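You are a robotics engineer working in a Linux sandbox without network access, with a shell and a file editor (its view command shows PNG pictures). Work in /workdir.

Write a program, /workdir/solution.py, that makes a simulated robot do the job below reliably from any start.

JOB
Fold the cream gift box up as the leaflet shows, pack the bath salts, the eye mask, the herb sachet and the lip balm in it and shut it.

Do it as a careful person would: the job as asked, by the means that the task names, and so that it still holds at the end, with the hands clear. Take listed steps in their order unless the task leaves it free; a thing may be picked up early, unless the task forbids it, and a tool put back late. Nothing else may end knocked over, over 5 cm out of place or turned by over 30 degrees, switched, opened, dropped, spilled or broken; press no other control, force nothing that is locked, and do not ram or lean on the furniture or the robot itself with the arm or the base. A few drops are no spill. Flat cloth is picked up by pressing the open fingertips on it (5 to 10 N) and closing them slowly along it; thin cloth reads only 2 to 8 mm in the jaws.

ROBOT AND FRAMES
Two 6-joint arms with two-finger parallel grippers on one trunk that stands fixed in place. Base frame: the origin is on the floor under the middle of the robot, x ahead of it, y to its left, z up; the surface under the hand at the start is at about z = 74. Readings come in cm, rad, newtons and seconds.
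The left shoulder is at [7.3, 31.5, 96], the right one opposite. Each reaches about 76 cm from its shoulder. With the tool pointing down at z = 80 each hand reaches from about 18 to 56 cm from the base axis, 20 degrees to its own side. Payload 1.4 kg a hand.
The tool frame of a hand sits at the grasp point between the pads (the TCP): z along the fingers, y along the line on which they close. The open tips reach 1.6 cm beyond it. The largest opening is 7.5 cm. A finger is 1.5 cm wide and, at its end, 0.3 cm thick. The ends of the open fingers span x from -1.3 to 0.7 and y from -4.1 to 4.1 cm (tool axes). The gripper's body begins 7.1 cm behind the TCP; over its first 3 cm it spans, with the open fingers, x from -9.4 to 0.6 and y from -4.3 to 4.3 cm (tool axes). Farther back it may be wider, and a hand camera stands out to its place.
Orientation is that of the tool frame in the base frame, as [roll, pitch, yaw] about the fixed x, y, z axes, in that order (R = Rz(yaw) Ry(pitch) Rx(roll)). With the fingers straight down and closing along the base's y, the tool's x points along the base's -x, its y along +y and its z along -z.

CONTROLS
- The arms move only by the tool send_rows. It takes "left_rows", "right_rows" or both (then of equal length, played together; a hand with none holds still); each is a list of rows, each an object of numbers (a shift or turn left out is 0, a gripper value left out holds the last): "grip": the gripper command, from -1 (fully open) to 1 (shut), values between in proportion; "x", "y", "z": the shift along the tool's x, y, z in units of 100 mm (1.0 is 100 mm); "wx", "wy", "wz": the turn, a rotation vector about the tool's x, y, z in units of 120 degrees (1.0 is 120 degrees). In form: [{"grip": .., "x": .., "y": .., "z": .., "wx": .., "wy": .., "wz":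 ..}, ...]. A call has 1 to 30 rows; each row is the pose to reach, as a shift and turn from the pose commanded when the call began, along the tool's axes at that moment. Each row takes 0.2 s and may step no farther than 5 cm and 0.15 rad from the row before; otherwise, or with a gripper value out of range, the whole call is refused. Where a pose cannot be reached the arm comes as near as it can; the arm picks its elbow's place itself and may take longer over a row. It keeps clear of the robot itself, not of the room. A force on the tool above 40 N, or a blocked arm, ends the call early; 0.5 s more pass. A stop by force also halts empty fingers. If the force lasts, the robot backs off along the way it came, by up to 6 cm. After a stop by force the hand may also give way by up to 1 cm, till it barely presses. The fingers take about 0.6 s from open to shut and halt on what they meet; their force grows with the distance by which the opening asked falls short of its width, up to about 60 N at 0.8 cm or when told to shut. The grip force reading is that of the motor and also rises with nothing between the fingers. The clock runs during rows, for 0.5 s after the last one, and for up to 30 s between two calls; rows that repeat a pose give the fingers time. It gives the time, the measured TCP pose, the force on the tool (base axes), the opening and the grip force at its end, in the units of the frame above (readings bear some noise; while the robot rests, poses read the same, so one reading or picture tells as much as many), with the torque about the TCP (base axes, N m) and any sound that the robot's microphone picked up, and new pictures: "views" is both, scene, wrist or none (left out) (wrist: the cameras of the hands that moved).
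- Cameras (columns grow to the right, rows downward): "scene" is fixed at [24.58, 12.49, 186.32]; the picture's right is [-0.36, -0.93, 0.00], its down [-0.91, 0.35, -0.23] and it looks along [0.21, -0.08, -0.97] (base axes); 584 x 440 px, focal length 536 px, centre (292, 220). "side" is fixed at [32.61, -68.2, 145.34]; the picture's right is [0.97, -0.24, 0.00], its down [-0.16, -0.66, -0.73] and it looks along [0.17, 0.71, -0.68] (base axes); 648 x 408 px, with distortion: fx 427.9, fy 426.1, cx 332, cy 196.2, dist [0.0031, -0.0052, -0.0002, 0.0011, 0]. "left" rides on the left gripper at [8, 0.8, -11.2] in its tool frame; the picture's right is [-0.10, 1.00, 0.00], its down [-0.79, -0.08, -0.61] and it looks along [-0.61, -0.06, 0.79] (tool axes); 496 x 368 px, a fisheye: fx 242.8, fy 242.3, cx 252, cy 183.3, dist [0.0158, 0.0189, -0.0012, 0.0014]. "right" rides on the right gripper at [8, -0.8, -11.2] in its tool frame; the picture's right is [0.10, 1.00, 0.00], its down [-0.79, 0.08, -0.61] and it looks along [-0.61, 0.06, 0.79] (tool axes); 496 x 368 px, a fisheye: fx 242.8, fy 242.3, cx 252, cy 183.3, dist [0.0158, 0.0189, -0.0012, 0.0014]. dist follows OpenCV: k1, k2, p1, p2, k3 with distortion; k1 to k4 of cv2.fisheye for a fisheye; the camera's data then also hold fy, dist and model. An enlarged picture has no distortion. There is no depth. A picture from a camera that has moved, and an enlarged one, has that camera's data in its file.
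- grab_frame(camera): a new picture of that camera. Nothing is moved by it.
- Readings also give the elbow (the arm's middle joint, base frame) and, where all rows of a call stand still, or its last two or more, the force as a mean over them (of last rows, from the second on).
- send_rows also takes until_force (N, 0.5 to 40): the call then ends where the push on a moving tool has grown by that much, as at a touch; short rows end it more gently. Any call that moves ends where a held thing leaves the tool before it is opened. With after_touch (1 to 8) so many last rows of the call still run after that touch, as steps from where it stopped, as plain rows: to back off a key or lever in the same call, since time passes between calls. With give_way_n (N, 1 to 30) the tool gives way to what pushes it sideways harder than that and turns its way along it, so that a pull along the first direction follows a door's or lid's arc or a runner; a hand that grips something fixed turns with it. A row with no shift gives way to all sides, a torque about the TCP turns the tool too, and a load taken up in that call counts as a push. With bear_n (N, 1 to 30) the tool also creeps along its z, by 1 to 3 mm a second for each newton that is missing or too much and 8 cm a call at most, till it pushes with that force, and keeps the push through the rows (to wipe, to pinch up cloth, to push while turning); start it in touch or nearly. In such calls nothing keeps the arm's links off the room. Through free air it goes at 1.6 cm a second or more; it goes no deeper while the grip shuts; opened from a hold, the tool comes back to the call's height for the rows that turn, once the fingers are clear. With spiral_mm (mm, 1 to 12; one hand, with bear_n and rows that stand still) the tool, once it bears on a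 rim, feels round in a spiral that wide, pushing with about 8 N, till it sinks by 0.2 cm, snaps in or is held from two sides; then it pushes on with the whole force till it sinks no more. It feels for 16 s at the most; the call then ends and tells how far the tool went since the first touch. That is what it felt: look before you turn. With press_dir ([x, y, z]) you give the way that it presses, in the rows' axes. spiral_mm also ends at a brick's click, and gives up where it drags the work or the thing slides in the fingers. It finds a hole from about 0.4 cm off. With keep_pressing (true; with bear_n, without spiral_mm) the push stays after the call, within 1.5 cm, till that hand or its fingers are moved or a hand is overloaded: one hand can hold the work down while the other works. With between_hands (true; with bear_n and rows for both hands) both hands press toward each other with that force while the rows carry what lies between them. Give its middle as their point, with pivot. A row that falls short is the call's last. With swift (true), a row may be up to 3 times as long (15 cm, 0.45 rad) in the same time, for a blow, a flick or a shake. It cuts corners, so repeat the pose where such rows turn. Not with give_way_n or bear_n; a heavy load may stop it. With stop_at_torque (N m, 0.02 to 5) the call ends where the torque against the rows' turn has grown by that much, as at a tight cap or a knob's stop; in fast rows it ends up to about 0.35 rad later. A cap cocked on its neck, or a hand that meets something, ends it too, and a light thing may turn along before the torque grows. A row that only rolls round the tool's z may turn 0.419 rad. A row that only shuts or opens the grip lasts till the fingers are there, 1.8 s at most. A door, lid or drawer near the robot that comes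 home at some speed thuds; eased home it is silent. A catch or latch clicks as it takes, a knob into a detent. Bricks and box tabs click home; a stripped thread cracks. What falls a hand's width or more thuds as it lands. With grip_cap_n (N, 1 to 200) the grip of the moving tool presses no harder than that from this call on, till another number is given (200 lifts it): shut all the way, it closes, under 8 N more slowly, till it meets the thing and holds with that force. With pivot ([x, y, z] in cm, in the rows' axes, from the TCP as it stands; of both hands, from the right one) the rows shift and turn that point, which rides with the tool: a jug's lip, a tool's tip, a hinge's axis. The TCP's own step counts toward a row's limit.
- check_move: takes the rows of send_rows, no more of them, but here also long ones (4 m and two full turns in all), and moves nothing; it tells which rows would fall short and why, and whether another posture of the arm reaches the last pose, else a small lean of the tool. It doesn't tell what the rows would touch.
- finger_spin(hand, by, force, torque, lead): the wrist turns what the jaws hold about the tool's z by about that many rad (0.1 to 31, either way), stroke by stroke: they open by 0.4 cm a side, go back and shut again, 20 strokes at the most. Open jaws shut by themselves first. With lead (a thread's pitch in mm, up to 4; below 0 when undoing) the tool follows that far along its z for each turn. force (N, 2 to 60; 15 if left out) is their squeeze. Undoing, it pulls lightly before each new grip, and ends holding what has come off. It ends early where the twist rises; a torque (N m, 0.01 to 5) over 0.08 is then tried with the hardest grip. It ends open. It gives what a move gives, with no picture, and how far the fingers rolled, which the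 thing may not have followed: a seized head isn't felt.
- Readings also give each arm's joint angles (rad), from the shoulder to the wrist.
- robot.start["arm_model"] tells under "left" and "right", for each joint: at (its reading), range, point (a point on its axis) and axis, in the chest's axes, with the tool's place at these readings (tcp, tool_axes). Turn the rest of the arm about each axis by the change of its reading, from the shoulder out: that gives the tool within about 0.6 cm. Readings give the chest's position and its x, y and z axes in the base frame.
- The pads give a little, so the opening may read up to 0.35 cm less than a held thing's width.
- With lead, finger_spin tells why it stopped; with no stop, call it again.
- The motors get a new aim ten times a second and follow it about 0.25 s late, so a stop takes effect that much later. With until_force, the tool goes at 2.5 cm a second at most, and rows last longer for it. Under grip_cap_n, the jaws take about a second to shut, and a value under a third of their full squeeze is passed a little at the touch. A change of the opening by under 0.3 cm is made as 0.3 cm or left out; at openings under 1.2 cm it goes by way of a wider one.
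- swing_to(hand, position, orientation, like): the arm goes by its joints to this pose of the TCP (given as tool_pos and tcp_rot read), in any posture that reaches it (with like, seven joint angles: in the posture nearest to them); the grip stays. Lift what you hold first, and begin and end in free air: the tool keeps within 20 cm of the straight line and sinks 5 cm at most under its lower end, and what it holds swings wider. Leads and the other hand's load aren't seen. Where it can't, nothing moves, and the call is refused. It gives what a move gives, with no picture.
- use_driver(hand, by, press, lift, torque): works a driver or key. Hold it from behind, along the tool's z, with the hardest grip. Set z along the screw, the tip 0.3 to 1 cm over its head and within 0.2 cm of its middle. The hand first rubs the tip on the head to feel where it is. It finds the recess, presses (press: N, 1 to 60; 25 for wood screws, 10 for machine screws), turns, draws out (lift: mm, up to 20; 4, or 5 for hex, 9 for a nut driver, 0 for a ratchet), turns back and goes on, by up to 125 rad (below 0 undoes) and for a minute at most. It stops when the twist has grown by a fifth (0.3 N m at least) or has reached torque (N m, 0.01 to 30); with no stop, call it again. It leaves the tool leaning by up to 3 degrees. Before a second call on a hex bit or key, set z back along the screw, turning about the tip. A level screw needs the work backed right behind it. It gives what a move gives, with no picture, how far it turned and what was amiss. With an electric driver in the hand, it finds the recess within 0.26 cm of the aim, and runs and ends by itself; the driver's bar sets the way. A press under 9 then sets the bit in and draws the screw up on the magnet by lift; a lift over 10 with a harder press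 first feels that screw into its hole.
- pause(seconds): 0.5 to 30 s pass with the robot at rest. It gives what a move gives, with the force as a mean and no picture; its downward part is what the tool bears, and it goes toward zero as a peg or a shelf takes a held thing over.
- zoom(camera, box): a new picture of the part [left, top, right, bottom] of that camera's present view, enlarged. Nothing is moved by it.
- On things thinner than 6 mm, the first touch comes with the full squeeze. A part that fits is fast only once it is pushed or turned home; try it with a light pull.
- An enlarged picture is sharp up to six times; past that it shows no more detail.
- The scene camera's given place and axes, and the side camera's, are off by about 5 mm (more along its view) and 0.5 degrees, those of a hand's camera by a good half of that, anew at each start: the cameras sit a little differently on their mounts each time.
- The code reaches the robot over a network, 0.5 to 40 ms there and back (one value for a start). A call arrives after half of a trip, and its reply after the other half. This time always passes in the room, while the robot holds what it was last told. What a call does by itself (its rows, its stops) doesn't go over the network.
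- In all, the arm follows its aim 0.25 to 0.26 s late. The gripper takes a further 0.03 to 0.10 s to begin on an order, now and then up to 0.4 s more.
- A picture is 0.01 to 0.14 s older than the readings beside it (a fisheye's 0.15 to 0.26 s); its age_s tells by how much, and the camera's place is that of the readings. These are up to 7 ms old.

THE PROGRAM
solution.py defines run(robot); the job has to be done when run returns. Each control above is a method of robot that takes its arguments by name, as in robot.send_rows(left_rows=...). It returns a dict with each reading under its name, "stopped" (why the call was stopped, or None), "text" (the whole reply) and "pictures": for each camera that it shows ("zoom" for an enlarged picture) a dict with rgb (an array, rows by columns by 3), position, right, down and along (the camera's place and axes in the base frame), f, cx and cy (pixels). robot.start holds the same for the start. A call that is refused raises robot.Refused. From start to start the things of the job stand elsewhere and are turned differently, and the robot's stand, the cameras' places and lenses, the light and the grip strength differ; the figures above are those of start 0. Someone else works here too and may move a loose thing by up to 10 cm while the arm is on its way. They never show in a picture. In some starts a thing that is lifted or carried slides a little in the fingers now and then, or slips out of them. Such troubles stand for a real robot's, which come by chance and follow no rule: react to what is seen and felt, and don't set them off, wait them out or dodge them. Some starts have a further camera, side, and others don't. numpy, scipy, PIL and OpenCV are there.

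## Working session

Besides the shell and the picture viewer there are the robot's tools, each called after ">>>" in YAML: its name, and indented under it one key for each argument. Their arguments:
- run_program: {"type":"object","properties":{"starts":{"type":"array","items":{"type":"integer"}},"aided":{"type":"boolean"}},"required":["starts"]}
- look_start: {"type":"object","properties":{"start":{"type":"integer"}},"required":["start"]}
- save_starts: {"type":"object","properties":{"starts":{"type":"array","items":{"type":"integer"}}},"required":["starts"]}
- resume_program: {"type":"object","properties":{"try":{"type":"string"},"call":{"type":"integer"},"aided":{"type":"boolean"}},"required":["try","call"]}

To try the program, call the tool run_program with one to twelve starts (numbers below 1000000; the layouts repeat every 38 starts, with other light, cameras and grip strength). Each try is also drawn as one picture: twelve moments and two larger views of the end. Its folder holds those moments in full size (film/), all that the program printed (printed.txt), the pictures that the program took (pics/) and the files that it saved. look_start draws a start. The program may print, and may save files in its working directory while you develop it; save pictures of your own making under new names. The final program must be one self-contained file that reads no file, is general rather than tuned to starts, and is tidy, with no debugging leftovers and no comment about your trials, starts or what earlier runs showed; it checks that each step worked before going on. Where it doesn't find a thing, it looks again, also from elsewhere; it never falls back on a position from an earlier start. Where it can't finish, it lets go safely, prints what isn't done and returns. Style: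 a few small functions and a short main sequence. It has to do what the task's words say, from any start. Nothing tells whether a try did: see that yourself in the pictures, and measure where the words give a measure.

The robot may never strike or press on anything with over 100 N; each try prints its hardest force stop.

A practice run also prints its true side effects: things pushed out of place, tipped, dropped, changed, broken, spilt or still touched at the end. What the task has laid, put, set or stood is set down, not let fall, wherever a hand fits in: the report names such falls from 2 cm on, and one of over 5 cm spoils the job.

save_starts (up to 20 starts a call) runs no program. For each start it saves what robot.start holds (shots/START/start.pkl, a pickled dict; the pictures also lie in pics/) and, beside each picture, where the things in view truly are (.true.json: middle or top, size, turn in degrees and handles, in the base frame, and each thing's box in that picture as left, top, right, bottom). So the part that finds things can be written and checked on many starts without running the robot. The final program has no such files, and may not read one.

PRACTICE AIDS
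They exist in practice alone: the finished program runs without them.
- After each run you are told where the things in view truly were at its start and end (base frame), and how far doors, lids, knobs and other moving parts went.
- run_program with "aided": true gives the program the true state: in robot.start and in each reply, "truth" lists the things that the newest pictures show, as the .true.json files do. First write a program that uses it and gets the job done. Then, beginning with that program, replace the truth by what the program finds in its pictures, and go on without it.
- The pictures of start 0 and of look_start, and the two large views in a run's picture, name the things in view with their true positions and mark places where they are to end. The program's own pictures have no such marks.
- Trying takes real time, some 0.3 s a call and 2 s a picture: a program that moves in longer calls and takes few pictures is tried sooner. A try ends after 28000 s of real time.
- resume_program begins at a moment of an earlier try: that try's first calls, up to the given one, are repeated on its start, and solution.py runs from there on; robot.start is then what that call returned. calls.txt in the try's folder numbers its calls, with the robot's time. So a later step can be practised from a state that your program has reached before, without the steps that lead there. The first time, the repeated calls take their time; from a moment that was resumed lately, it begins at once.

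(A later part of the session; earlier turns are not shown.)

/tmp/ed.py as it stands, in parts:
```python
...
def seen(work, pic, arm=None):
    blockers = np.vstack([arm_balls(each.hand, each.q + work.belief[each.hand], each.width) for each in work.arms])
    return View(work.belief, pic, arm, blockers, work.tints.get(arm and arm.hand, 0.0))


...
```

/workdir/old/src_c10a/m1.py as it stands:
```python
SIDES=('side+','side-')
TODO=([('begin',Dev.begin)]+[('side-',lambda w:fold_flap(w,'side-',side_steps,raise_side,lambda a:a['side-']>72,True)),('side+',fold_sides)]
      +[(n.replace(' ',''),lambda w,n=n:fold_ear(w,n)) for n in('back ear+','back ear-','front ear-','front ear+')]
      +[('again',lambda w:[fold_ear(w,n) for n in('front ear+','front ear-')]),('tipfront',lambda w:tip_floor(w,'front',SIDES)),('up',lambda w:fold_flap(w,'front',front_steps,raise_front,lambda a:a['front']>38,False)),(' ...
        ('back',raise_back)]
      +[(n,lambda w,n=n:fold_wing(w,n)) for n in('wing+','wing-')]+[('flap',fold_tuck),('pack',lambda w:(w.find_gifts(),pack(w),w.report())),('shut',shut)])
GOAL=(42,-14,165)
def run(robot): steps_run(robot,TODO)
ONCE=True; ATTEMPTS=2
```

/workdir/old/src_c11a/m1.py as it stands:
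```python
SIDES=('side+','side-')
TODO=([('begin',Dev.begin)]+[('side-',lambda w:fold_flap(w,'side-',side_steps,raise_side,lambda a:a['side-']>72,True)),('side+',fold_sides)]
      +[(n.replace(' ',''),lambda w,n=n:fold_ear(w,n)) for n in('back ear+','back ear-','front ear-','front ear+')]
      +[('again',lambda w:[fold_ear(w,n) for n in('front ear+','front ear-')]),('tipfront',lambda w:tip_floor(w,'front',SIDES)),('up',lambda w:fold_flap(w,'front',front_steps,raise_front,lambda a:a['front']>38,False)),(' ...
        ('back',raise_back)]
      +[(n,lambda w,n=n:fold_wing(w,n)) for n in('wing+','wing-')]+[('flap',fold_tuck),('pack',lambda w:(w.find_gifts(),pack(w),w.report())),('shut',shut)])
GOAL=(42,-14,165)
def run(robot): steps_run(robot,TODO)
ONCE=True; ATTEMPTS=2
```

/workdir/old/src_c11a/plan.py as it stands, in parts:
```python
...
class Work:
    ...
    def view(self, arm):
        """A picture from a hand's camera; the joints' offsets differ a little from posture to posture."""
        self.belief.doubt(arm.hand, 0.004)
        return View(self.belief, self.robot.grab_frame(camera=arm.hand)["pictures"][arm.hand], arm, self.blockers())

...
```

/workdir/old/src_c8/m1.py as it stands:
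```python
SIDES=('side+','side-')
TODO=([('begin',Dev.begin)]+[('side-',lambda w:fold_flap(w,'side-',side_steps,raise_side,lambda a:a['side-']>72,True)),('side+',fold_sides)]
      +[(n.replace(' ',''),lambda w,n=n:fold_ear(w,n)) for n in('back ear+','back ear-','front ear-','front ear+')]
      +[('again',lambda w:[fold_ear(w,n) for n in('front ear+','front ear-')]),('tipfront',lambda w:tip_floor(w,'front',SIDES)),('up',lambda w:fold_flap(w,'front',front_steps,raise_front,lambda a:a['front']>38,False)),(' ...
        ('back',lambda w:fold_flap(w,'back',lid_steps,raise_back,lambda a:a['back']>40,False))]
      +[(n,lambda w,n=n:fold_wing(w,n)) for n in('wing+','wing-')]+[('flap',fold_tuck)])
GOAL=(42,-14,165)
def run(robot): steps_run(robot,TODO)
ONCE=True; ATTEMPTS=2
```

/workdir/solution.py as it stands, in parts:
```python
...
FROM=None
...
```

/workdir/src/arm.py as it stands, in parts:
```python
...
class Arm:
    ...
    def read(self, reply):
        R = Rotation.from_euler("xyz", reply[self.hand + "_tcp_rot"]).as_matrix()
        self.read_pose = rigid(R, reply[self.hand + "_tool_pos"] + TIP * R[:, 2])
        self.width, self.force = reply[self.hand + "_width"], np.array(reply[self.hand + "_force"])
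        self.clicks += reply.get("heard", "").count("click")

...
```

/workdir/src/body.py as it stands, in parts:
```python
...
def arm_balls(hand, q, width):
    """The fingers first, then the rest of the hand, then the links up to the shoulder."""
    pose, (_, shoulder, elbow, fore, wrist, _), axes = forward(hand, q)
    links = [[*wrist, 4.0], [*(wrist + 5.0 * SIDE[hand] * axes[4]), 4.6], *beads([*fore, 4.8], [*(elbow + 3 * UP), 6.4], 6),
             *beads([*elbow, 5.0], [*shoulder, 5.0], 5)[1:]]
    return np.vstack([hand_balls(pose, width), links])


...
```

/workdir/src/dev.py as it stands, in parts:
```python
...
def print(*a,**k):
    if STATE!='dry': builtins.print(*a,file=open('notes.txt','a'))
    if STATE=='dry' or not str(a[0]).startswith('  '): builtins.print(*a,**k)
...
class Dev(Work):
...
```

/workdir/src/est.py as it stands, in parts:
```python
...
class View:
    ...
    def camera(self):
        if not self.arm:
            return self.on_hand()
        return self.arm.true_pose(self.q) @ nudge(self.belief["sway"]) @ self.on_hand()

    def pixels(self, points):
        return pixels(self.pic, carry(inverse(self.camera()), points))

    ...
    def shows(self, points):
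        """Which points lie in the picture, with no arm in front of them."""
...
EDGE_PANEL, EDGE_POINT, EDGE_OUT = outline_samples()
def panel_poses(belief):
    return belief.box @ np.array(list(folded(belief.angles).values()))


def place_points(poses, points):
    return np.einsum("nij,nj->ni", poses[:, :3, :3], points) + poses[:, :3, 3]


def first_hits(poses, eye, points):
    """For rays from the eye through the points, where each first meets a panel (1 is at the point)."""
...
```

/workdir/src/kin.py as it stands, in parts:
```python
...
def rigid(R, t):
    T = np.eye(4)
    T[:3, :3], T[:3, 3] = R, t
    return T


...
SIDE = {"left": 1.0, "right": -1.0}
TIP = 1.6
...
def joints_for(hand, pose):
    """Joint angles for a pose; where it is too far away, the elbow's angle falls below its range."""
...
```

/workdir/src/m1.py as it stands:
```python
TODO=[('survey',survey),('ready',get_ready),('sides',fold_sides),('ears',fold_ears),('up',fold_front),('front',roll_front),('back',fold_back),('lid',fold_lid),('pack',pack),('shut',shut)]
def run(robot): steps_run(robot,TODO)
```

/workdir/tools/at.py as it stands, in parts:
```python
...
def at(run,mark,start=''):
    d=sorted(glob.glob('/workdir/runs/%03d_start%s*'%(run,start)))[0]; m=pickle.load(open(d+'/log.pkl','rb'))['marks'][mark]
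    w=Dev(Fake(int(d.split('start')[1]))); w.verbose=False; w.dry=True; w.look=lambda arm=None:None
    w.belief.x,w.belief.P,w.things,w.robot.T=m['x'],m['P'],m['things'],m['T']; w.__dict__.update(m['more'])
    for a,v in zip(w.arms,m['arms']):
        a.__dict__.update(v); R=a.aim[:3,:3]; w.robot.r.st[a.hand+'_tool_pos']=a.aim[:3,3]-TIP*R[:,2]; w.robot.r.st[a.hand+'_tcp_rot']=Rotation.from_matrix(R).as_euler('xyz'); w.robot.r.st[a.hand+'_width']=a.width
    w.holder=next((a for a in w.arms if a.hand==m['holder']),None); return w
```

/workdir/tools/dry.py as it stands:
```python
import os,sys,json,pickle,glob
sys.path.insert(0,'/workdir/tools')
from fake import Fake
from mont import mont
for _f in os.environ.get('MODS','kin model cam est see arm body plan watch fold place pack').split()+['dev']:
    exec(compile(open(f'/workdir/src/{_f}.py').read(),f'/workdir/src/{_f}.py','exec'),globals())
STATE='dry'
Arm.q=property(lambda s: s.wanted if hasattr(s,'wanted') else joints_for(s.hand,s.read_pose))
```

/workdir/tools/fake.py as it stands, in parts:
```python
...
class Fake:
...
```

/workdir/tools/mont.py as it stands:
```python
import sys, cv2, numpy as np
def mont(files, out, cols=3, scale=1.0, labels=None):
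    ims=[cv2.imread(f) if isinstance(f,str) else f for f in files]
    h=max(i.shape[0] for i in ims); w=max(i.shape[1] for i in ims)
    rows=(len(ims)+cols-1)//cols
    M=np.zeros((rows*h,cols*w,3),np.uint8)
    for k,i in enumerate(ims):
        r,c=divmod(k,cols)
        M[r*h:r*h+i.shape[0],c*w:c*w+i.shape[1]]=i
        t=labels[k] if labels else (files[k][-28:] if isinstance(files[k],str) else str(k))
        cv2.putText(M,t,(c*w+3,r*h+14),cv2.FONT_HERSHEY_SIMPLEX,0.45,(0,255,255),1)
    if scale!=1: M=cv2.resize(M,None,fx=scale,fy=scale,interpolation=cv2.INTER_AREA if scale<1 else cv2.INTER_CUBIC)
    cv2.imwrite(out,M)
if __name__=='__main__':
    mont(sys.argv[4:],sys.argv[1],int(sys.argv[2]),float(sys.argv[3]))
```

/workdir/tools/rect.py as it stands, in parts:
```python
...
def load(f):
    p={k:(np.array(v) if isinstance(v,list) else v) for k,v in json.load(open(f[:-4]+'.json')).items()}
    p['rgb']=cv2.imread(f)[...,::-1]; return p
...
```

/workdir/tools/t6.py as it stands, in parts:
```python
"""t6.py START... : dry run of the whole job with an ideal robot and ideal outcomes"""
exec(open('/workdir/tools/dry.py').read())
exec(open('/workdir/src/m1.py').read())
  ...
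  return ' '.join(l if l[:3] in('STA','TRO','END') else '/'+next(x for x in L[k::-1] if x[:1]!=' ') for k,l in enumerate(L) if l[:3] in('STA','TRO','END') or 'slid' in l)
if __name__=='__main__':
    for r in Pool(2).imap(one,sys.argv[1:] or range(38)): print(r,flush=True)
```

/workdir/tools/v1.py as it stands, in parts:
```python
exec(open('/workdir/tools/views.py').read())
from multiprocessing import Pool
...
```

```bash
cd /workdir && awk '/== ready/{f=1} f' runs/083_start2/notes.txt | head -34 | cut -c1-150; echo ....; awk '/== ready/{f=1} f' runs/083_start5/notes.txt | head -26 | cut -c1-150
```

```text
== ready 31 t=56
  == real 63 cpu 9 [ 35.44 -15.27 195.32] off -0.6 -0.2 -0.7  | 
  plan 1.3 at [ 35.44 -15.27 195.32] right (3, -1, 0) pin [3. 0.] [ 0.02 -0.51  0.86] [-0.7 -0.6 -0.4] 17.7s
  locate 34 [1.0, 0.76] moved 0.0 left [ 0.23  0.05 -0.02] off -0.6 -0.2 -0.7 
  locate 41 [0.95, 0.92] moved 0.3 right [0.19 0.22 0.23] off -0.7 -0.4 -0.7 
     44 -0>0 [-14.     3.17   0.11] lack [ 0.3  -0.17 -0.1 ] F [ 0.3 -0.1  0.1]
     45 3>-0 [-13.92   3.12   0.18] lack [-0.08  0.04  0.21] F [ -0.  -11.    0.4]
     46 6>-0 [-13.96   3.19   0.17] lack [-0.03 -0.02  0.49] F [  0.  -11.    1.4]
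     47 9>0 [-13.97   3.33   0.24] lack [ 0.01 -0.16  0.71] F [ -0.  -10.9   2.9]
     48 12>5 [-13.95   3.12   0.67] lack [0.04 0.04 0.55] F [ -0.  -10.8   4.4]
     49 16>10 [-13.9    3.23   1.07] lack [ 0.04 -0.06  0.42] F [  0.  -10.6   5.2]
     50 19>12 [-13.87   3.15   1.26] lack [0.09 0.02 0.49] F [  0.  -10.5   5.5]
     51 22>14 [-13.84   3.21   1.45] lack [ 0.15 -0.04  0.57] F [  0.  -10.4   5.9]
  plan -0.2 at [ 35.28 -15.55 195.27] right (3, -1, 0) pin stay 5.3s
  locate 57 [0.94, 0.85] moved 0.2 right [ 0.24  0.03 -0.16] off -0.6 -0.3 -0.5 s-=7(0)
     60 7>-0 [-13.57   3.2   -0.01] lack [-0.15 -0.2  -0.04] F [-0.1 -0.2  0. ]
     61 13>-0 [-13.54   3.38   0.  ] lack [ 0.05 -0.18  0.52] F [ 0.  -7.7  0.9]
     62 20>2 [-13.56   3.39   0.23] lack [ 0.2  -0.19  0.81] F [-0.  -7.2  3. ]
     63 26>0 [-11.35   3.37   1.05] lack [-1.82 -0.17  0.49] F [ 0.  -6.6  5.2]
  locate 66 [0.98, 0.81] moved 0.1 right [ 0.1  -0.15 -0.16] off -0.6 -0.3 -0.5 s-=17(0)
  locate 66 [0.98, 0.81] moved 0.0 right [ 0.01  0.01 -0.05] off -0.6 -0.3 -0.6 s-=17(0)
  look 66 expected s-=81 | off -0.6 -0.3 -0.6 s-=17(0)
  plan 0.4 at [ 35.53 -15.45 195.46] right (0, -1, 0) pin stay 2.6s
  locate 70 [0.97, 0.9] moved 0.1 right [-0.24  0.28  0.35] off -0.6 -0.3 -0.4 
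     73 0>0 [-14.09  -0.08   0.16] lack [ 0.39  0.08 -0.17] F [0.4 0.2 0.2]
     74 3>0 [-13.92  -0.09   0.14] lack [-0.17  0.01  0.29] F [  0.  -11.    0.4]
     75 6>0 [-13.97  -0.09   0.17] lack [-0.11  0.01  0.53] F [  0.  -11.    1.6]
     76 9>2 [-13.97  -0.09   0.3 ] lack [-0.08  0.01  0.69] F [  0.  -10.9   3.1]
     77 13>5 [-13.97  -0.09   0.64] lack [-0.03  0.01  0.61] F [  0.  -10.7   4.5]
     78 16>9 [-13.98  -0.08   1.02] lack [0.03 0.   0.5 ] F [  0.  -10.6   5.4]
     79 19>11 [-13.95  -0.06   1.23] lack [ 0.08 -0.02  0.55] F [ -0.  -10.5   5.8]
     80 22>15 [-13.92  -0.09   1.55] lack [0.14 0.01 0.5 ] F [  0.  -10.4   6.3]
  plan -0.0 at [ 35.59 -15.45 195.6 ] right (0, -1, 12) pin stay 5.6s
  locate 86 [0.92, 0.9] moved 0.1 right [ 0.22 -0.15 -0.12] off -0.5 -0.2 -0.2 s-=7(0)
....
== ready 31 t=54
  == real 61 cpu 8 [ 42.41 -16.69 141.79] off -0.2 0.4 -0.2  | 
  plan 1.5 at [ 42.41 -16.69 141.79] right (0, 1, 12) pin [ 3. -0.] [ 0.43 -0.29  0.86] [-0.6 -0.8 -0. ] 4.1s
  locate 34 [0.85, 0.82] moved 0.1 left [ 0.08 -0.09 -0.07] off -0.2 0.5 -0.1 
  locate 41 [0.85, 0.83] moved 0.3 right [ 0.33  0.1  -0.02] off -0.2 0.5 -0.1 
     44 -0>-0 [-13.83  -0.17   0.35] lack [ 0.13  0.17 -0.21] F [0.2 0.1 0.4]
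     45 3>-0 [-13.83  -0.1    0.27] lack [-0.   -0.07  0.35] F [ -0.  -11.    0.4]
     46 6>0 [-13.83  -0.14   0.31] lack [ 0.02 -0.03  0.59] F [ -0.  -11.    1.8]
     47 9>4 [-13.78  -0.17   0.64] lack [-0.01 -0.    0.53] F [  0.  -10.8   3.4]
     48 12>8 [-13.76  -0.18   1.03] lack [0.01 0.01 0.42] F [  0.  -10.7   4.4]
     49 16>11 [-13.71  -0.22   1.27] lack [0.03 0.05 0.45] F [ -0.  -10.6   4.8]
     50 19>13 [-13.67  -0.24   1.46] lack [0.06 0.07 0.53] F [ -0.  -10.5   5.3]
     51 22>15 [-13.59  -0.25   1.69] lack [0.07 0.08 0.56] F [  0.  -10.4   5.9]
  plan -0.1 at [ 42.55 -16.75 141.93] right (3, 1, 12) pin stay 0.8s
  locate 57 [0.77, 0.75] moved 0.1 right [0.07 0.03 0.07] off -0.3 0.4 0.1 s-=7(2)
     60 7>2 [-13.71   2.66   0.35] lack [-0.01  0.34 -0.15] F [0.2 0.3 0.4]
     61 13>7 [-13.69   2.63   0.84] lack [0.05 0.03 0.04] F [ 0.  -7.7  0.9]
     62 20>6 [-13.69   2.7    0.64] lack [ 0.19 -0.04  0.76] F [ 0.  -7.3  1.9]
     63 26>10 [-13.63   2.7    0.98] lack [ 0.33 -0.04  0.92] F [ 0.  -6.8  4.2]
     64 26>16 [-13.54   2.68   1.45] lack [ 0.24 -0.02  0.45] F [ 0.  -6.8  6.1]
     65 32>16 [-13.55   2.67   1.56] lack [ 0.49 -0.01  0.82] F [ 0.  -6.1  6.7]
     66 32>22 [-13.41   2.68   2.03] lack [ 0.35 -0.02  0.35] F [ 0.  -6.2  8. ]
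     67 39>28 [-13.19   2.72   2.48] lack [ 0.43 -0.06  0.34] F [-0.  -5.4  8.1]
     68 51>45 [-12.39   2.66   3.71] lack [ 0.28  0.   -0.23] F [ 0.  -3.1  8.5]
     69 63>60 [-11.42   2.65   4.48] lack [ 0.09  0.01 -0.48] F [ 0.  -1.3  7.6]
     70 75>72 [-10.54   2.57   4.93] lack [ 0.08  0.09 -0.62] F [-0.   0.1  6.9]
```

```bash
cd /workdir && cat > tools/n.py <<'E'
"""n.py RUN START FROM TO : compact notes between calls"""
import sys,re,glob
d=glob.glob('/workdir/runs/%03d_start%s'%(int(sys.argv[1]),sys.argv[2]))[0]; a,b=map(int,sys.argv[3:5]); n=0
for l in open(d+'/notes.txt'):
    m=re.match(r' +(?:locate|look|gift|!! text|!!)? *(\d+) ',l) or re.match(r'== \S+ (\d+)',l)
    if m: n=int(m[1])
    if a<=n<=b and (len(sys.argv)<6 or re.search(sys.argv[5],l)):
        l=re.sub(r'-?\d+\.\d\d+',lambda m:'%.1f'%float(m[0]),l) if 'locate' not in l else l
        l=re.sub(r'\[ +','[',re.sub(r' +\]',']',re.sub(r' +',' ',l.strip()))); l=re.sub(r'(\d)\.(?=[ \]])',r'\1',l); print(re.sub(r'\b0\.(\d)',r'.\1',l).replace('lack ','').replace(' F ',' ')[:190])
E
python3 tools/n.py 83 0 56 98; echo; python3 tools/n.py 83 19 62 146 | grep -v locate
```

```text
locate 56 [.95, .81] moved .1 right [.41 -.31 .03] off -.6 -1.2 -2.1
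59 -0>0 [-13.7 2.6 -.2] [-.0 .4 -.2] [-0 .4 -.2]
60 3>-0 [-13.4 2.5 -.2] [-.3 .1 .3] [-0 -11 .4]
61 6>-0 [-13.4 2.5 -.2] [-.3 .1 .6] [-0 -11 1.6]
62 9>3 [-13.4 2.5 .1] [-.3 .1 .6] [0 -10.9 3.1]
63 13>6 [-13.4 2.5 .3] [-.2 .1 .6] [0 -10.8 4.2]
64 16>9 [-13.4 2.5 .6] [-.2 .1 .6] [0 -10.6 5]
65 19>11 [-13.3 2.5 .9] [-.1 .1 .6] [-0 -10.5 5.5]
66 22>15 [-13.3 2.5 1.2] [-.1 .1 .5] [0 -10.4 6]
plan 1.5 at [38.5 -11.1 184.9] right (0, -1, 24) pin stay .6s
locate 72 [.85, .32] moved .2 right [.38 -.33 -.01] off -.5 -1.1 -1.8 s-=7(1)
75 7>1 [-13.9 -.5 .1] [.2 .5 -.1] [.1 .5 .1]
76 13>5 [-13.9 -.5 .5] [.1 .0 .1] [0 -7.7 .9]
77 20>4 [-13.9 -.5 .4] [.2 .0 .7] [-0 -7.3 2.1]
78 26>7 [-13.8 -.5 .6] [.3 .0 1.1] [0 -6.7 4.3]
79 26>11 [-13.8 -.5 1.0] [.3 .1 .7] [-0 -6.8 6.4]
80 32>16 [-13.6 -.5 1.4] [.4 .1 .7] [0 -6 7.4]
81 39>24 [-13.3 -.6 2.0] [.4 .1 .5] [0 -5.2 8.4]
82 51>41 [-12.2 -.7 3.3] [-.1 .2 -.1] [0 -2.8 8.9]
83 63>17 [-9.1 -1.5 3.5] [-2.4 1.0 .2] [0 -1.1 7.7]
84 75>17 [-7.7 -1.5 3.9] [-3.0 1.1 .1] [0 .3 6.9]
85 82>17 [-7.2 -1.4 3.8] [-2.9 1.0 .2] [-0 .9 6.5]
86 90>17 [-6.5 -1.4 3.6] [-3.0 .9 .2] [-0 1.6 6.3]
87 102>17 [-4.9 -1.2 3.1] [-3.5 .8 .7] [0 1.9 6.3]
88 115>17 [-3.5 -.8 1.9] [-4.2 .3 1.6] [0 1.1 6.6]
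89 128>17 [-2.4 -.2 .5] [-4.6 -.3 2.7] [-0 .1 7.2]
90 140>17 [-2.4 .1 .2] [-4.0 -.6 2.5] [-0 -1.6 8.1]
91 140>17 [-2.4 .2 .2] [-4.0 -.7 2.5] [-0 -4.2 8.1]
92 140>17 [-2.4 .2 .2] [-4.0 -.6 2.5] [0 -6.2 10]
93 140>17 [-2.4 .1 .2] [-4.0 -.6 2.5] [0 -7.6 10]
locate 98 [.93, .64] moved .1 right [-.19 -.05 .15] off -.5 -1.1 -1.8 s-=9(17)
locate 98 [.93, .64] moved .0 right [-.01 .01 0] off -.5 -1.1 -1.8 s-=9(17)
look 98 expected s-=81 | off -.5 -1.1 -1.8 s-=9(17)
plan -.0 at [38.7 -11.0 185.2] right (3, -1, 12) pin stay 1.4s

62 22>16 [-13.7 -3.2 1.9] [.0 .1 .6] [-0 -10.5 5.4]
plan 2.4 at [39.5 -12.4 198.8] left (-3, -1, -33) pin stay .5s
71 7>2 [-13.7 -2.9 .5] [.0 -.1 .1] [0 -0 .6]
72 13>5 [-13.6 -3.0 .7] [-.0 .0 .4] [-0 -7.7 .9]
73 20>6 [-13.7 -3.0 .7] [.1 .1 .9] [0 -7.2 2.7]
74 26>15 [-13.5 -3.1 1.3] [.2 .1 .7] [-0 -6.6 5]
75 32>24 [-13.4 -3.0 2.2] [.3 .1 .4] [-0 -5.9 6.4]
76 39>33 [-13.1 -2.9 2.9] [.3 -.0 .1] [-0 -5.3 6.9]
77 51>73 [-10.8 -1.3 4.8] [-1.4 -1.6 -1.1] [-0 -3.4 6.9]
78 63>90 [-9.6 -1.5 4.9] [-1.8 -1.4 -.7] [0 -1.8 6.3]
79 75>98 [-8.9 -1.9 5.0] [-1.6 -1.1 -.5] [-0 -.4 6]
80 82>49 [-6.5 -1.6 4.7] [-3.5 -1.3 -.3] [-0 .3 5.9]
81 90>48 [-5.4 -2.4 4.0] [-3.9 -.5 .3] [0 1.1 5.9]
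82 102>48 [-3.9 -2.7 3.4] [-4.4 -.2 .9] [0 1.7 6]
83 115>48 [-2.5 -3.6 2.2] [-5.1 .7 1.8] [0 1 6.4]
84 128>48 [-2.5 -4 1.7] [-4.3 1.1 2.0] [-0 -.6 7.2]
85 128>48 [-3.1 -4.6 1.2] [-3.7 1.7 2.4] [0 -3.2 7.2]
86 140>48 [-3.0 -5.2 .3] [-3.3 2.2 2.8] [0 -3.2 8.5]
87 140>48 [-2.9 -5.2 .4] [-3.3 2.2 2.7] [0 -4.2 10.3]
look 92 expected s-=81 | off -.1 -.9 -2.1 s-=49(48)
plan 2.8 at [39.4 -12.3 199.0] left (-3, -1, -33) pin stay .4s
102 49>88 [-8.8 -2.5 2.8] [-3.4 -.5 -.4] [-3.1 -1.5 .4]
103 62>93 [-9.2 -2.4 2.2] [-1.4 -.1 1.2] [0 -5 1.8]
look 106 expected s-=81 | off -.2 -.9 -2.0 s-=75(73)
plan 2.2 at [39.4 -12.3 199.0] right (3, 1, -12) pin [-3 0] [-.2 -.5 .9] [.4 -.8 -.4] 1.3s
125 1>0 [13.9 -2.8 -1.2] [-.1 -.2 .0] [-0 -.2 -0]
126 7>8 [13.8 -2.7 -.5] [.1 -.1 -.2] [0 -7.7 .9]
127 14>13 [13.7 -2.7 -.1] [.1 -.1 -.1] [-0 -7.4 1.6]
128 20>18 [13.6 -2.7 .5] [.1 -.1 -.2] [0 -7.1 1.9]
129 26>24 [13.4 -2.7 1.0] [.1 -.1 -.2] [0 -6.9 2.2]
130 32>28 [13.2 -2.6 1.4] [-.0 -.1 -.1] [-0 -6.6 2.5]
131 39>32 [13.1 -2.7 1.7] [-.1 -.1 .0] [0 -6.3 2.8]
132 51>39 [12.8 -2.7 2.2] [-.6 -.1 .3] [-0 -4.8 3.6]
133 63>53 [12.1 -2.7 3.1] [-.5 -.1 -0] [0 -3 5.6]
134 75>78 [10.1 -2.7 4.0] [.5 -.1 -.5] [0 -1.2 6.9]
135 82>91 [9.1 -2.8 4.2] [1.0 -.0 -.5] [0 -.2 6.6]
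136 90>98 [8.4 -2.7 4.1] [1.0 -.1 -.4] [-0 .8 6.5]
137 102>108 [7.7 -2.6 4.0] [.7 -.1 -.3] [0 -.3 6.9]
138 115>121 [6.9 -2.6 3.6] [.7 -.2 -.2] [0 -1.3 7.6]
139 128>134 [6.4 -2.2 2.7] [.5 -.6 .3] [-0 -1.9 8.4]
140 140>137 [6.3 -2.3 2.5] [-0 -.5 -.0] [0 -1.3 9]
141 140>139 [6.2 -2.2 2.5] [.1 -.6 .1] [0 -.9 10.7]
look 146 expected s+=81 | off -.2 -.7 -1.6 s+=82(81) s-=72(49)
== sides 146 t=220
== real 335 cpu 28 [38.5 -12.7 200.4] off -.2 -.7 -1.6 s-=72(49) | s+=81 s-=49
plan .1 at [38.5 -12.7 200.4] right (1, 0, 0, 155) pin [-4 -15.5] [.2 -.1 1.0] [.9 -.3 -.2] 3.0s
```

```bash
cd /workdir && cat > tools/views.py <<'E'
"""stored views with truth"""
import os
exec(open('/workdir/tools/dry.py').read().replace('Arm.q=property','_q=property'))
def opened(run,s):
    w=Dev(Fake(int(s)%38)); w.L=pickle.load(open('/workdir/runs/%03d_start%s/log.pkl'%(int(run),s),'rb')); return w,w.L['views']
def reset(w,v):
    w.belief.x,w.belief.P=v['x'].copy(),v['P'].copy(); w.__dict__.update(copy.deepcopy(v['more'])); w.robot.T=v['T']; w.robot.n=v['n']
    for a,st in zip(w.arms,v['arms']): a.__dict__.update(st)
    w.holder=next((a for a in w.arms if a.hand==v['holder']),None)
def restore(w,v,belief=True):
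    if belief: reset(w,v)
    return seen(w,dict(v['pic'],rgb=cv2.imdecode(v['jpg'],1)),next((a for a in w.arms if a.hand==v['hand']),None))
def draw(view,size=(480,360)):
    im=view.pic['rgb'][...,::-1].copy(); P=panel_poses(view.belief); pts=place_points(P[EDGE_PANEL],EDGE_POINT)
    vis=first_hits(P,view.camera()[:3,3],place_points(P[EDGE_PANEL],EDGE_POINT+.15*EDGE_OUT))>.98
    for u,s in zip(view.pixels(pts)[vis],view.shows(pts)[vis]): cv2.circle(im,tuple(int(round(x)) for x in np.clip(u,-99,999)),1,(0,0,255) if s else (255,80,0),-1)
    return cv2.resize(im,size)
def grey(im,size=(480,360)): return cv2.resize(cv2.cvtColor((im*127+128).clip(0,255).astype(np.uint8),cv2.COLOR_GRAY2BGR),size)
if __name__=='__main__' and sys.argv[0].endswith('views.py'):
    ims=[]
    for a in sys.argv[1:]:
        r,s,ns=a.split(':'); w,V=opened(r,s)
        for n in ns.split(','):
            v=restore(w,min(V,key=lambda v:abs(v['n']-int(n.rstrip('c'))))); ims+=[draw(v)]+[grey(v.card)]*n.endswith('c')
    mont(ims,'/tmp/m.png',2 if len(ims)<5 else 3)
E
python3 tools/views.py 83:16:291c,292c
```

```text
(no output)
```

View /tmp/m.png

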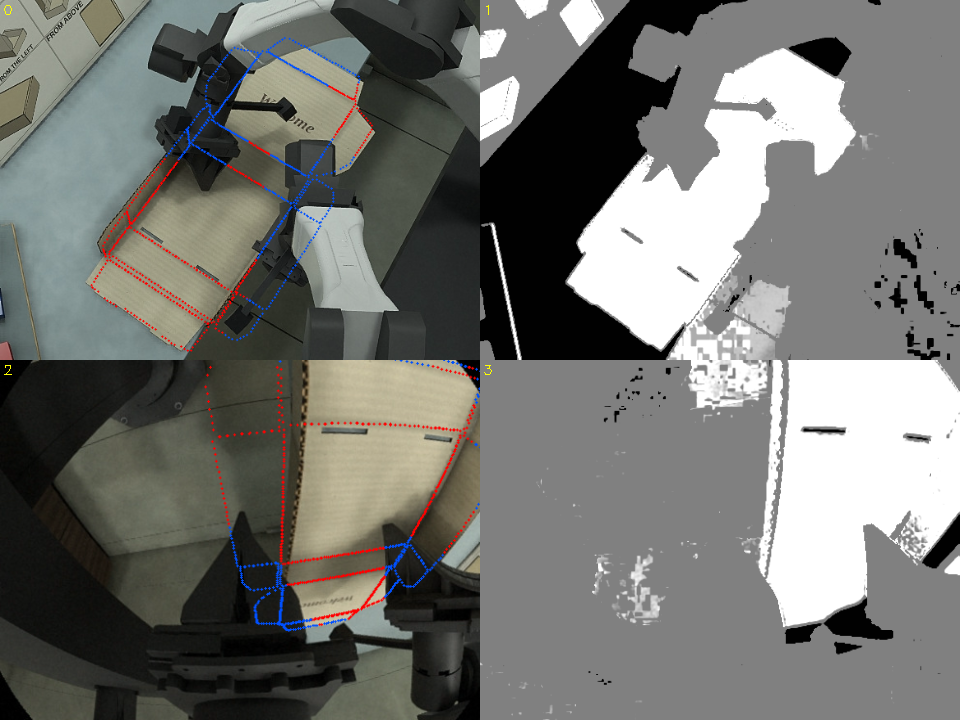

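```bash
cd /workdir && cat > tools/meet.py <<'E'
exec(open('/workdir/tools/views.py').read())
for d in [d for r in sys.argv[1:] for d in sorted(glob.glob('runs/%03d_*'%int(r)))]:
    L=pickle.load(open(d+'/log.pkl','rb'))
    for e in L['log']:
        why=[v for k,v in e.items() if 'out of reach' in k and 'meet' in v]
        if why:
            Q={}
            for h in SIDE:
                R=Rotation.from_euler('xyz',e[h+'_tcp_rot']).as_matrix(); Q[h]=joints_for(h,rigid(R,e[h+'_tool_pos']+TIP*R[:,2]))
            mover=next(j[1] for j in L['joints'] if j[0]>=e['n']); other='left' if mover=='right' else 'right'
            aim=[j for j in L['joints'] if j[0]<e['n'] and j[1]==other][-1][4]
            A=arm_balls(mover,Q[mover],e[mover+'_width']); out=''
            for q in (Q[other],aim):
                B=arm_balls(other,q,e[other+'_width']); G=cdist(A[:,:3],B[:,:3])-A[:,3:]-B[:,3]; out+=' | '+' '.join(f'{i-len(A)},{j-len(A)}:{G[i,j]:.1f}' for i,j in zip(*np.unravel_index(np.argsort(G,None)[:3],G.shape)))
            print(d[5:],e['n'],mover,why[0][-52:-25],out)
E
python3 tools/meet.py 83; python3 tools/n.py 83 5 212 241 | grep -v locate;  python3 tools/n.py 83 32 222 275 | grep -v locate
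```

```text
083_start0 277 left ld meet the other arm; shor  | -11,-13:-5.0 -11,-14:-1.4 -12,-13:-0.2 | -11,-13:0.1 -11,-14:1.9 -11,-15:3.2
083_start2 535 left ld meet the other arm; shor  | -11,-13:-0.5 -12,-13:0.7 -11,-14:0.9 | -13,-13:1.3 -14,-13:2.0 -15,-13:2.8
083_start2 540 right uld meet the other arm; sho  | -13,-11:-0.5 -13,-15:0.8 -13,-16:0.9 | -13,-11:-0.5 -13,-15:0.7 -13,-16:0.9
083_start32 238 left d meet the other arm; short  | -11,-13:-0.2 -11,-14:1.8 -21,-13:2.4 | -11,-13:1.8 -11,-14:3.2 -11,-15:4.2
083_start32 240 left d meet the other arm; short  | -11,-13:-0.2 -11,-14:1.9 -21,-13:2.4 | -11,-13:1.7 -11,-14:3.2 -11,-15:4.2
083_start32 241 right uld meet the other arm; sho  | -13,-11:-0.0 -14,-11:2.0 -13,-21:2.5 | -13,-11:-0.2 -14,-11:1.9 -13,-21:2.4
083_start32 244 left d meet the other arm; short  | -11,-13:1.1 -11,-14:3.2 -11,-15:4.7 | -11,-13:0.8 -11,-14:2.9 -11,-15:4.5
083_start32 246 left uld meet the other arm; sho  | -11,-13:1.1 -11,-14:3.4 -11,-15:4.9 | -11,-13:0.8 -11,-14:2.9 -11,-15:4.4
083_start32 264 left d meet the other arm; short  | -11,-13:-0.0 -11,-14:2.7 -21,-13:3.5 | -11,-13:2.5 -11,-14:4.4 -11,-15:5.6
083_start32 266 left d meet the other arm; short  | -11,-13:0.0 -11,-14:2.7 -21,-13:3.5 | -11,-13:2.5 -11,-14:4.3 -11,-15:5.6
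083_start5 227 left ld meet the other arm; shor  | -11,-13:-0.8 -11,-14:2.0 -18,-13:2.5 | -11,-13:2.6 -11,-14:4.2 -21,-13:5.0
083_start5 229 left d meet the other arm; short  | -11,-13:-0.8 -11,-14:2.1 -18,-13:2.5 | -11,-13:2.6 -11,-14:4.2 -21,-13:4.9
083_start8 278 left d meet the other arm; short  | -7,-11:3.3 -8,-11:3.6 -6,-11:4.9 | -13,-1:41.7 -10,-43:42.2 -5,-5:42.4
look 212 expected | off -.3 .1 -.3
slid True [37 -12 74 190.0] [37.2 -12.2 74.0 189.8]
plan 1.5 at [37.2 -12.2 189.8] right (-1, 15, 0, 155) pin [0 -15.5] [.3 -.2 .9] [.6 .8 0] 4.4s
226 85>85 7>6 [-8.3 -11.9 2.0] [.0 -.1 .2] [0 0 0]
!! 227 right hand out of reach, approached as far as the arm can row 5 (row 5: the arm would meet the other arm; short by .3 cm and .1 rad)
Taking it up again: a move was stopped: row 5 (row 5: the arm would meet the other arm; short by .3 cm and .1 rad)
!! 229 left hand out of reach, approached as far as the arm can row 1 (row 1: the arm would meet the other arm; short by 2.9 cm and .1 rad)
look 235 expected s-=84 fE-=82 | off -.4 .1 -.2 s-=86(84) fE-=10(9)
plan 1.5 at [36.4 -11.3 190.8] right (-1, 0, 0, 155) pin [4 -15.5] [.1 -.5 .9] [.1 -.9 -.5] 2.6s
!! 236 left hand out of reach, approached as far as the arm can row 3 (row 3: joint 4 at its end (1 is at the shoulder); short by 1.2 cm and .0 rad)
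Taking it up again: a move was stopped: row 3 (row 3: joint 4 at its end (1 is at the shoulder); short by 1.2 cm and .0 rad)
look 241 expected | off -.4 .1 -.2
plan 1.8 at [36.4 -11.3 190.8] left (-1, 0, 10, 145) pin [-4 23] [.0 .2 1.0] [.1 1 -.2] 12.0s
look 222 expected | off .7 .4 .0
slid True [37 -16 74 175.0] [37.0 -15.8 74.0 175.1]
plan .9 at [37.0 -15.8 175.1] right (-1, 15, 0, 155) pin [4 -15.5] [.1 -.1 1.0] [.7 .7 0] 1.7s
237 83>83 14>14 [-7.6 -11.8 2.0] [-.2 -.1 .3] [0 0 0]
!! 238 right hand out of reach, approached as far as the arm can row 3 (row 3: the arm would meet the other arm; short by .4 cm and .1 rad)
Taking it up again: a move was stopped: row 3 (row 3: the arm would meet the other arm; short by .4 cm and .1 rad)
!! 240 left hand out of reach, approached as far as the arm can row 1 (row 1: the arm would meet the other arm; short by 3.2 cm and .1 rad)
!! 241 left hand out of reach, approached as far as the arm can row 1 (row 1: the arm would meet the other arm; short by .5 cm and .0 rad)
!! 244 left hand out of reach, approached as far as the arm can row 5 (row 5: the arm would meet the other arm; short by 2.3 cm and .1 rad)
!! 246 right hand out of reach, approached as far as the arm can row 2 (row 2: the arm would meet the other arm; short by .4 cm and .0 rad)
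look 249 expected s-=84 fE-=82 | off .7 .6 .1 fE-=8(8) s-=82(82)
plan .9 at [36.1 -14.3 176.1] right (-1, 15, 0, 155) pin [4 -15.5] [.2 -.1 1.0] [.3 .9 0] 9.2s
263 84>83 23>22 [-7.0 -11.8 2.1] [-.1 .1 .3] [0 0 0]
!! 264 right hand out of reach, approached as far as the arm can row 4 (row 4: the arm would meet the other arm; short by .4 cm and .1 rad)
Taking it up again: a move was stopped: row 4 (row 4: the arm would meet the other arm; short by .4 cm and .1 rad)
!! 266 left hand out of reach, approached as far as the arm can row 1 (row 1: the arm would meet the other arm; short by 3.0 cm and .1 rad)
!! 270 left hand out of reach, approached as far as the arm can row 27 (row 27: joint 4 at its end (1 is at the shoulder); short by 1.7 cm and .1 rad)
look 274 expected s-=84 fE-=82 | off .6 .5 .8 fE-=16(16) s-=84(82)
plan 1.4 at [35.4 -13.7 176.8] right (-1, 0, 0, 155) pin [4 -15.5] [-.0 -.5 .9] [-.7 -.6 -.4] 8.0s
```

```bash
cd /workdir && python3 tools/n.py 83 16 33 252 'slid|Taking|!!' ; python3 tools/n.py 83 16 33 252 'plan' | awk '{print $2,$4,$5,$6,$7,$8,$9,$10}' | uniq | head -24 | tr '\n' ';'; python3 tools/n.py 83 16 56 84 '^     '; cat tools/scan.py; python3 - <<'E'
import json
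print([(t['name'],t['centre'],t['yaw']) for t in json.load(open('/workdir/shots/24/pics/000_scene.true.json'))['things'] if 'box' not in t['name']])
E
```

```text
slid True [40 -12 74 173.8] [41.5 -12.3 74.0 177.1]
slid True [40 -12 74.0 177.4] [41.1 -12.0 74.0 177.8]
slid True [40 -12 74.0 177.8] [40.9 -11.9 74.0 177.9]
slid True [40 -12 74.0 177.9] [40.9 -11.9 74.0 177.9]
slid True [40 -12 74.0 178.1] [40.9 -11.8 74.0 178.2]
slid True [40 -12 74.0 178.2] [40.9 -11.8 74.0 178.2]
slid True [40 -12 74.0 178.2] [40.9 -11.8 74.0 178.2]
slid True [40 -12 74.0 178.2] [40.9 -11.8 74.0 178.3]
Taking it up again: the hands find no room for it
slid True [40 -12 74.0 178.3] [40.8 -11.8 74.0 178.3]
slid True [40 -12 74.0 178.3] [40.8 -11.8 74.0 178.3]
1.4 [40 -12 173.8] right (0, -1, 12);2.0 [41.5 -12.3 177.1] right (3, -1, 12);2.2 [40 -12 177.4] right (0, -1, 24);2.3 [40 -12 177.8] right (0, -1, 24);2.3 [40 -12 177.9] right (0, -1, 24);9.7 [40.9 -11.9 177.9] right (3, -1, 24);.7 [41.0 -11.8 178.1] right (3, -1, 12);2.3 [40 -12 178.1] right (0, -1, 24);2.3 [40 -12 178.2] right (0, -1, 24);2.3 [40 -12 178.3] right (0, -1, 24);11.5 [40.8 -11.8 178.3] right (3, -1, 24);3.1 [40.9 -11.8 178.4] left (3, 1, 12);59 -0>0 [-14.2 2.8 .3] [.5 .2 -.2] [.5 .2 .4]
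60 2>-0 [-13.8 2.9 .2] [-.4 -.1 .4] [0 -11 .4]
61 5>0 [-13.8 2.9 .2] [-.4 -.1 .6] [0 -11 1.7]
62 8>2 [-13.8 2.9 .3] [-.3 -.1 .7] [-0 -10.9 3.2]
63 11>6 [-13.8 2.9 .8] [-.3 -.1 .6] [-0 -10.7 4.7]
64 14>8 [-13.7 2.9 .9] [-.3 -.0 .7] [0 -10.6 5.2]
65 16>10 [-13.7 2.9 1.1] [-.3 -.0 .8] [-0 -10.5 5.8]
66 19>14 [-13.6 2.9 1.4] [-.3 -.0 .6] [0 -10.4 6.5]
67 22>16 [-13.6 2.9 1.6] [-.2 -.0 .7] [-0 -10.3 6.7]
"""S='steps' scan.py 'xs' 'ys' 'yaws' : planner cost of steps"""
exec(open('/workdir/tools/dry.py').read())
exec(open('/workdir/src/m1.py').read())
from multiprocessing import Pool
class Done(Exception): pass
AFTER={'side-':{'side-':80},'side+':{'side+':80},'backear+':{'back ear+':84},'backear-':{'back ear-':84},'frontear-':{'front ear-':84},'frontear+':{'front ear+':84},'tipfront':{'front':17},'up':{'front':45,'top':2,'inner':2},'crease':{'inner':68},
 'front':{'front':90,'top':80,'inner':100,'front ear+':90,'front ear-':90,'side+':88,'side-':88},'tipback':{'back':12},'back':{'back':40,'lid':22,'flap':9},'wing+':{'wing+':89,'flap':0},'wing-':{'wing-':89},'flap':{'back':20,'lid':18,'flap':78}}
share_out=_share
def with_room(work,liked,plan):
    c,*p=plan(); raise Done('----' if c>UNFIT else f"{p[0].hand[0]}{min(c,9.9):3.1f}"+(f" {p[1]}" if os.environ.get('V') else ''))
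def one(pose):
    w=Dev(Fake(37)); w.dry=True; w.belief.assume('box',[*pose[:2],74,np.radians(pose[2])],.1); out=[]
    for n,f in TODO[1:]:
        if n in os.environ.get('S',n).split():
            try: f(w)
            except Done as e: out.append(str(e))
            except Trouble as e: out.append('----')
        for k,v in AFTER.get(n,{}).items(): w.belief.assume(k,v,1)
    return ' '.join(out)
if __name__=='__main__':
    xs,ys,yaws=[[float(v) for v in a.split()] for a in sys.argv[1:4]]; pool=Pool(2)
    print(os.environ.get('S'),'yaws',yaws)
    for x,y in product(xs,ys): print(f'{x:3.0f} {y:4.0f} ',' | '.join(pool.map(one,[(x,y,a) for a in yaws],1)),flush=True)
[('bath salts', [50.0, 8.5, 76.2], -87.0), ('eye mask', [57.6, 8.2, 76.1], -92.0), ('herb sachet', [72.8, 8.2, 76.1], -93.0), ('lip balm', [65.2, 8.6, 76.2], -86.0)]
```

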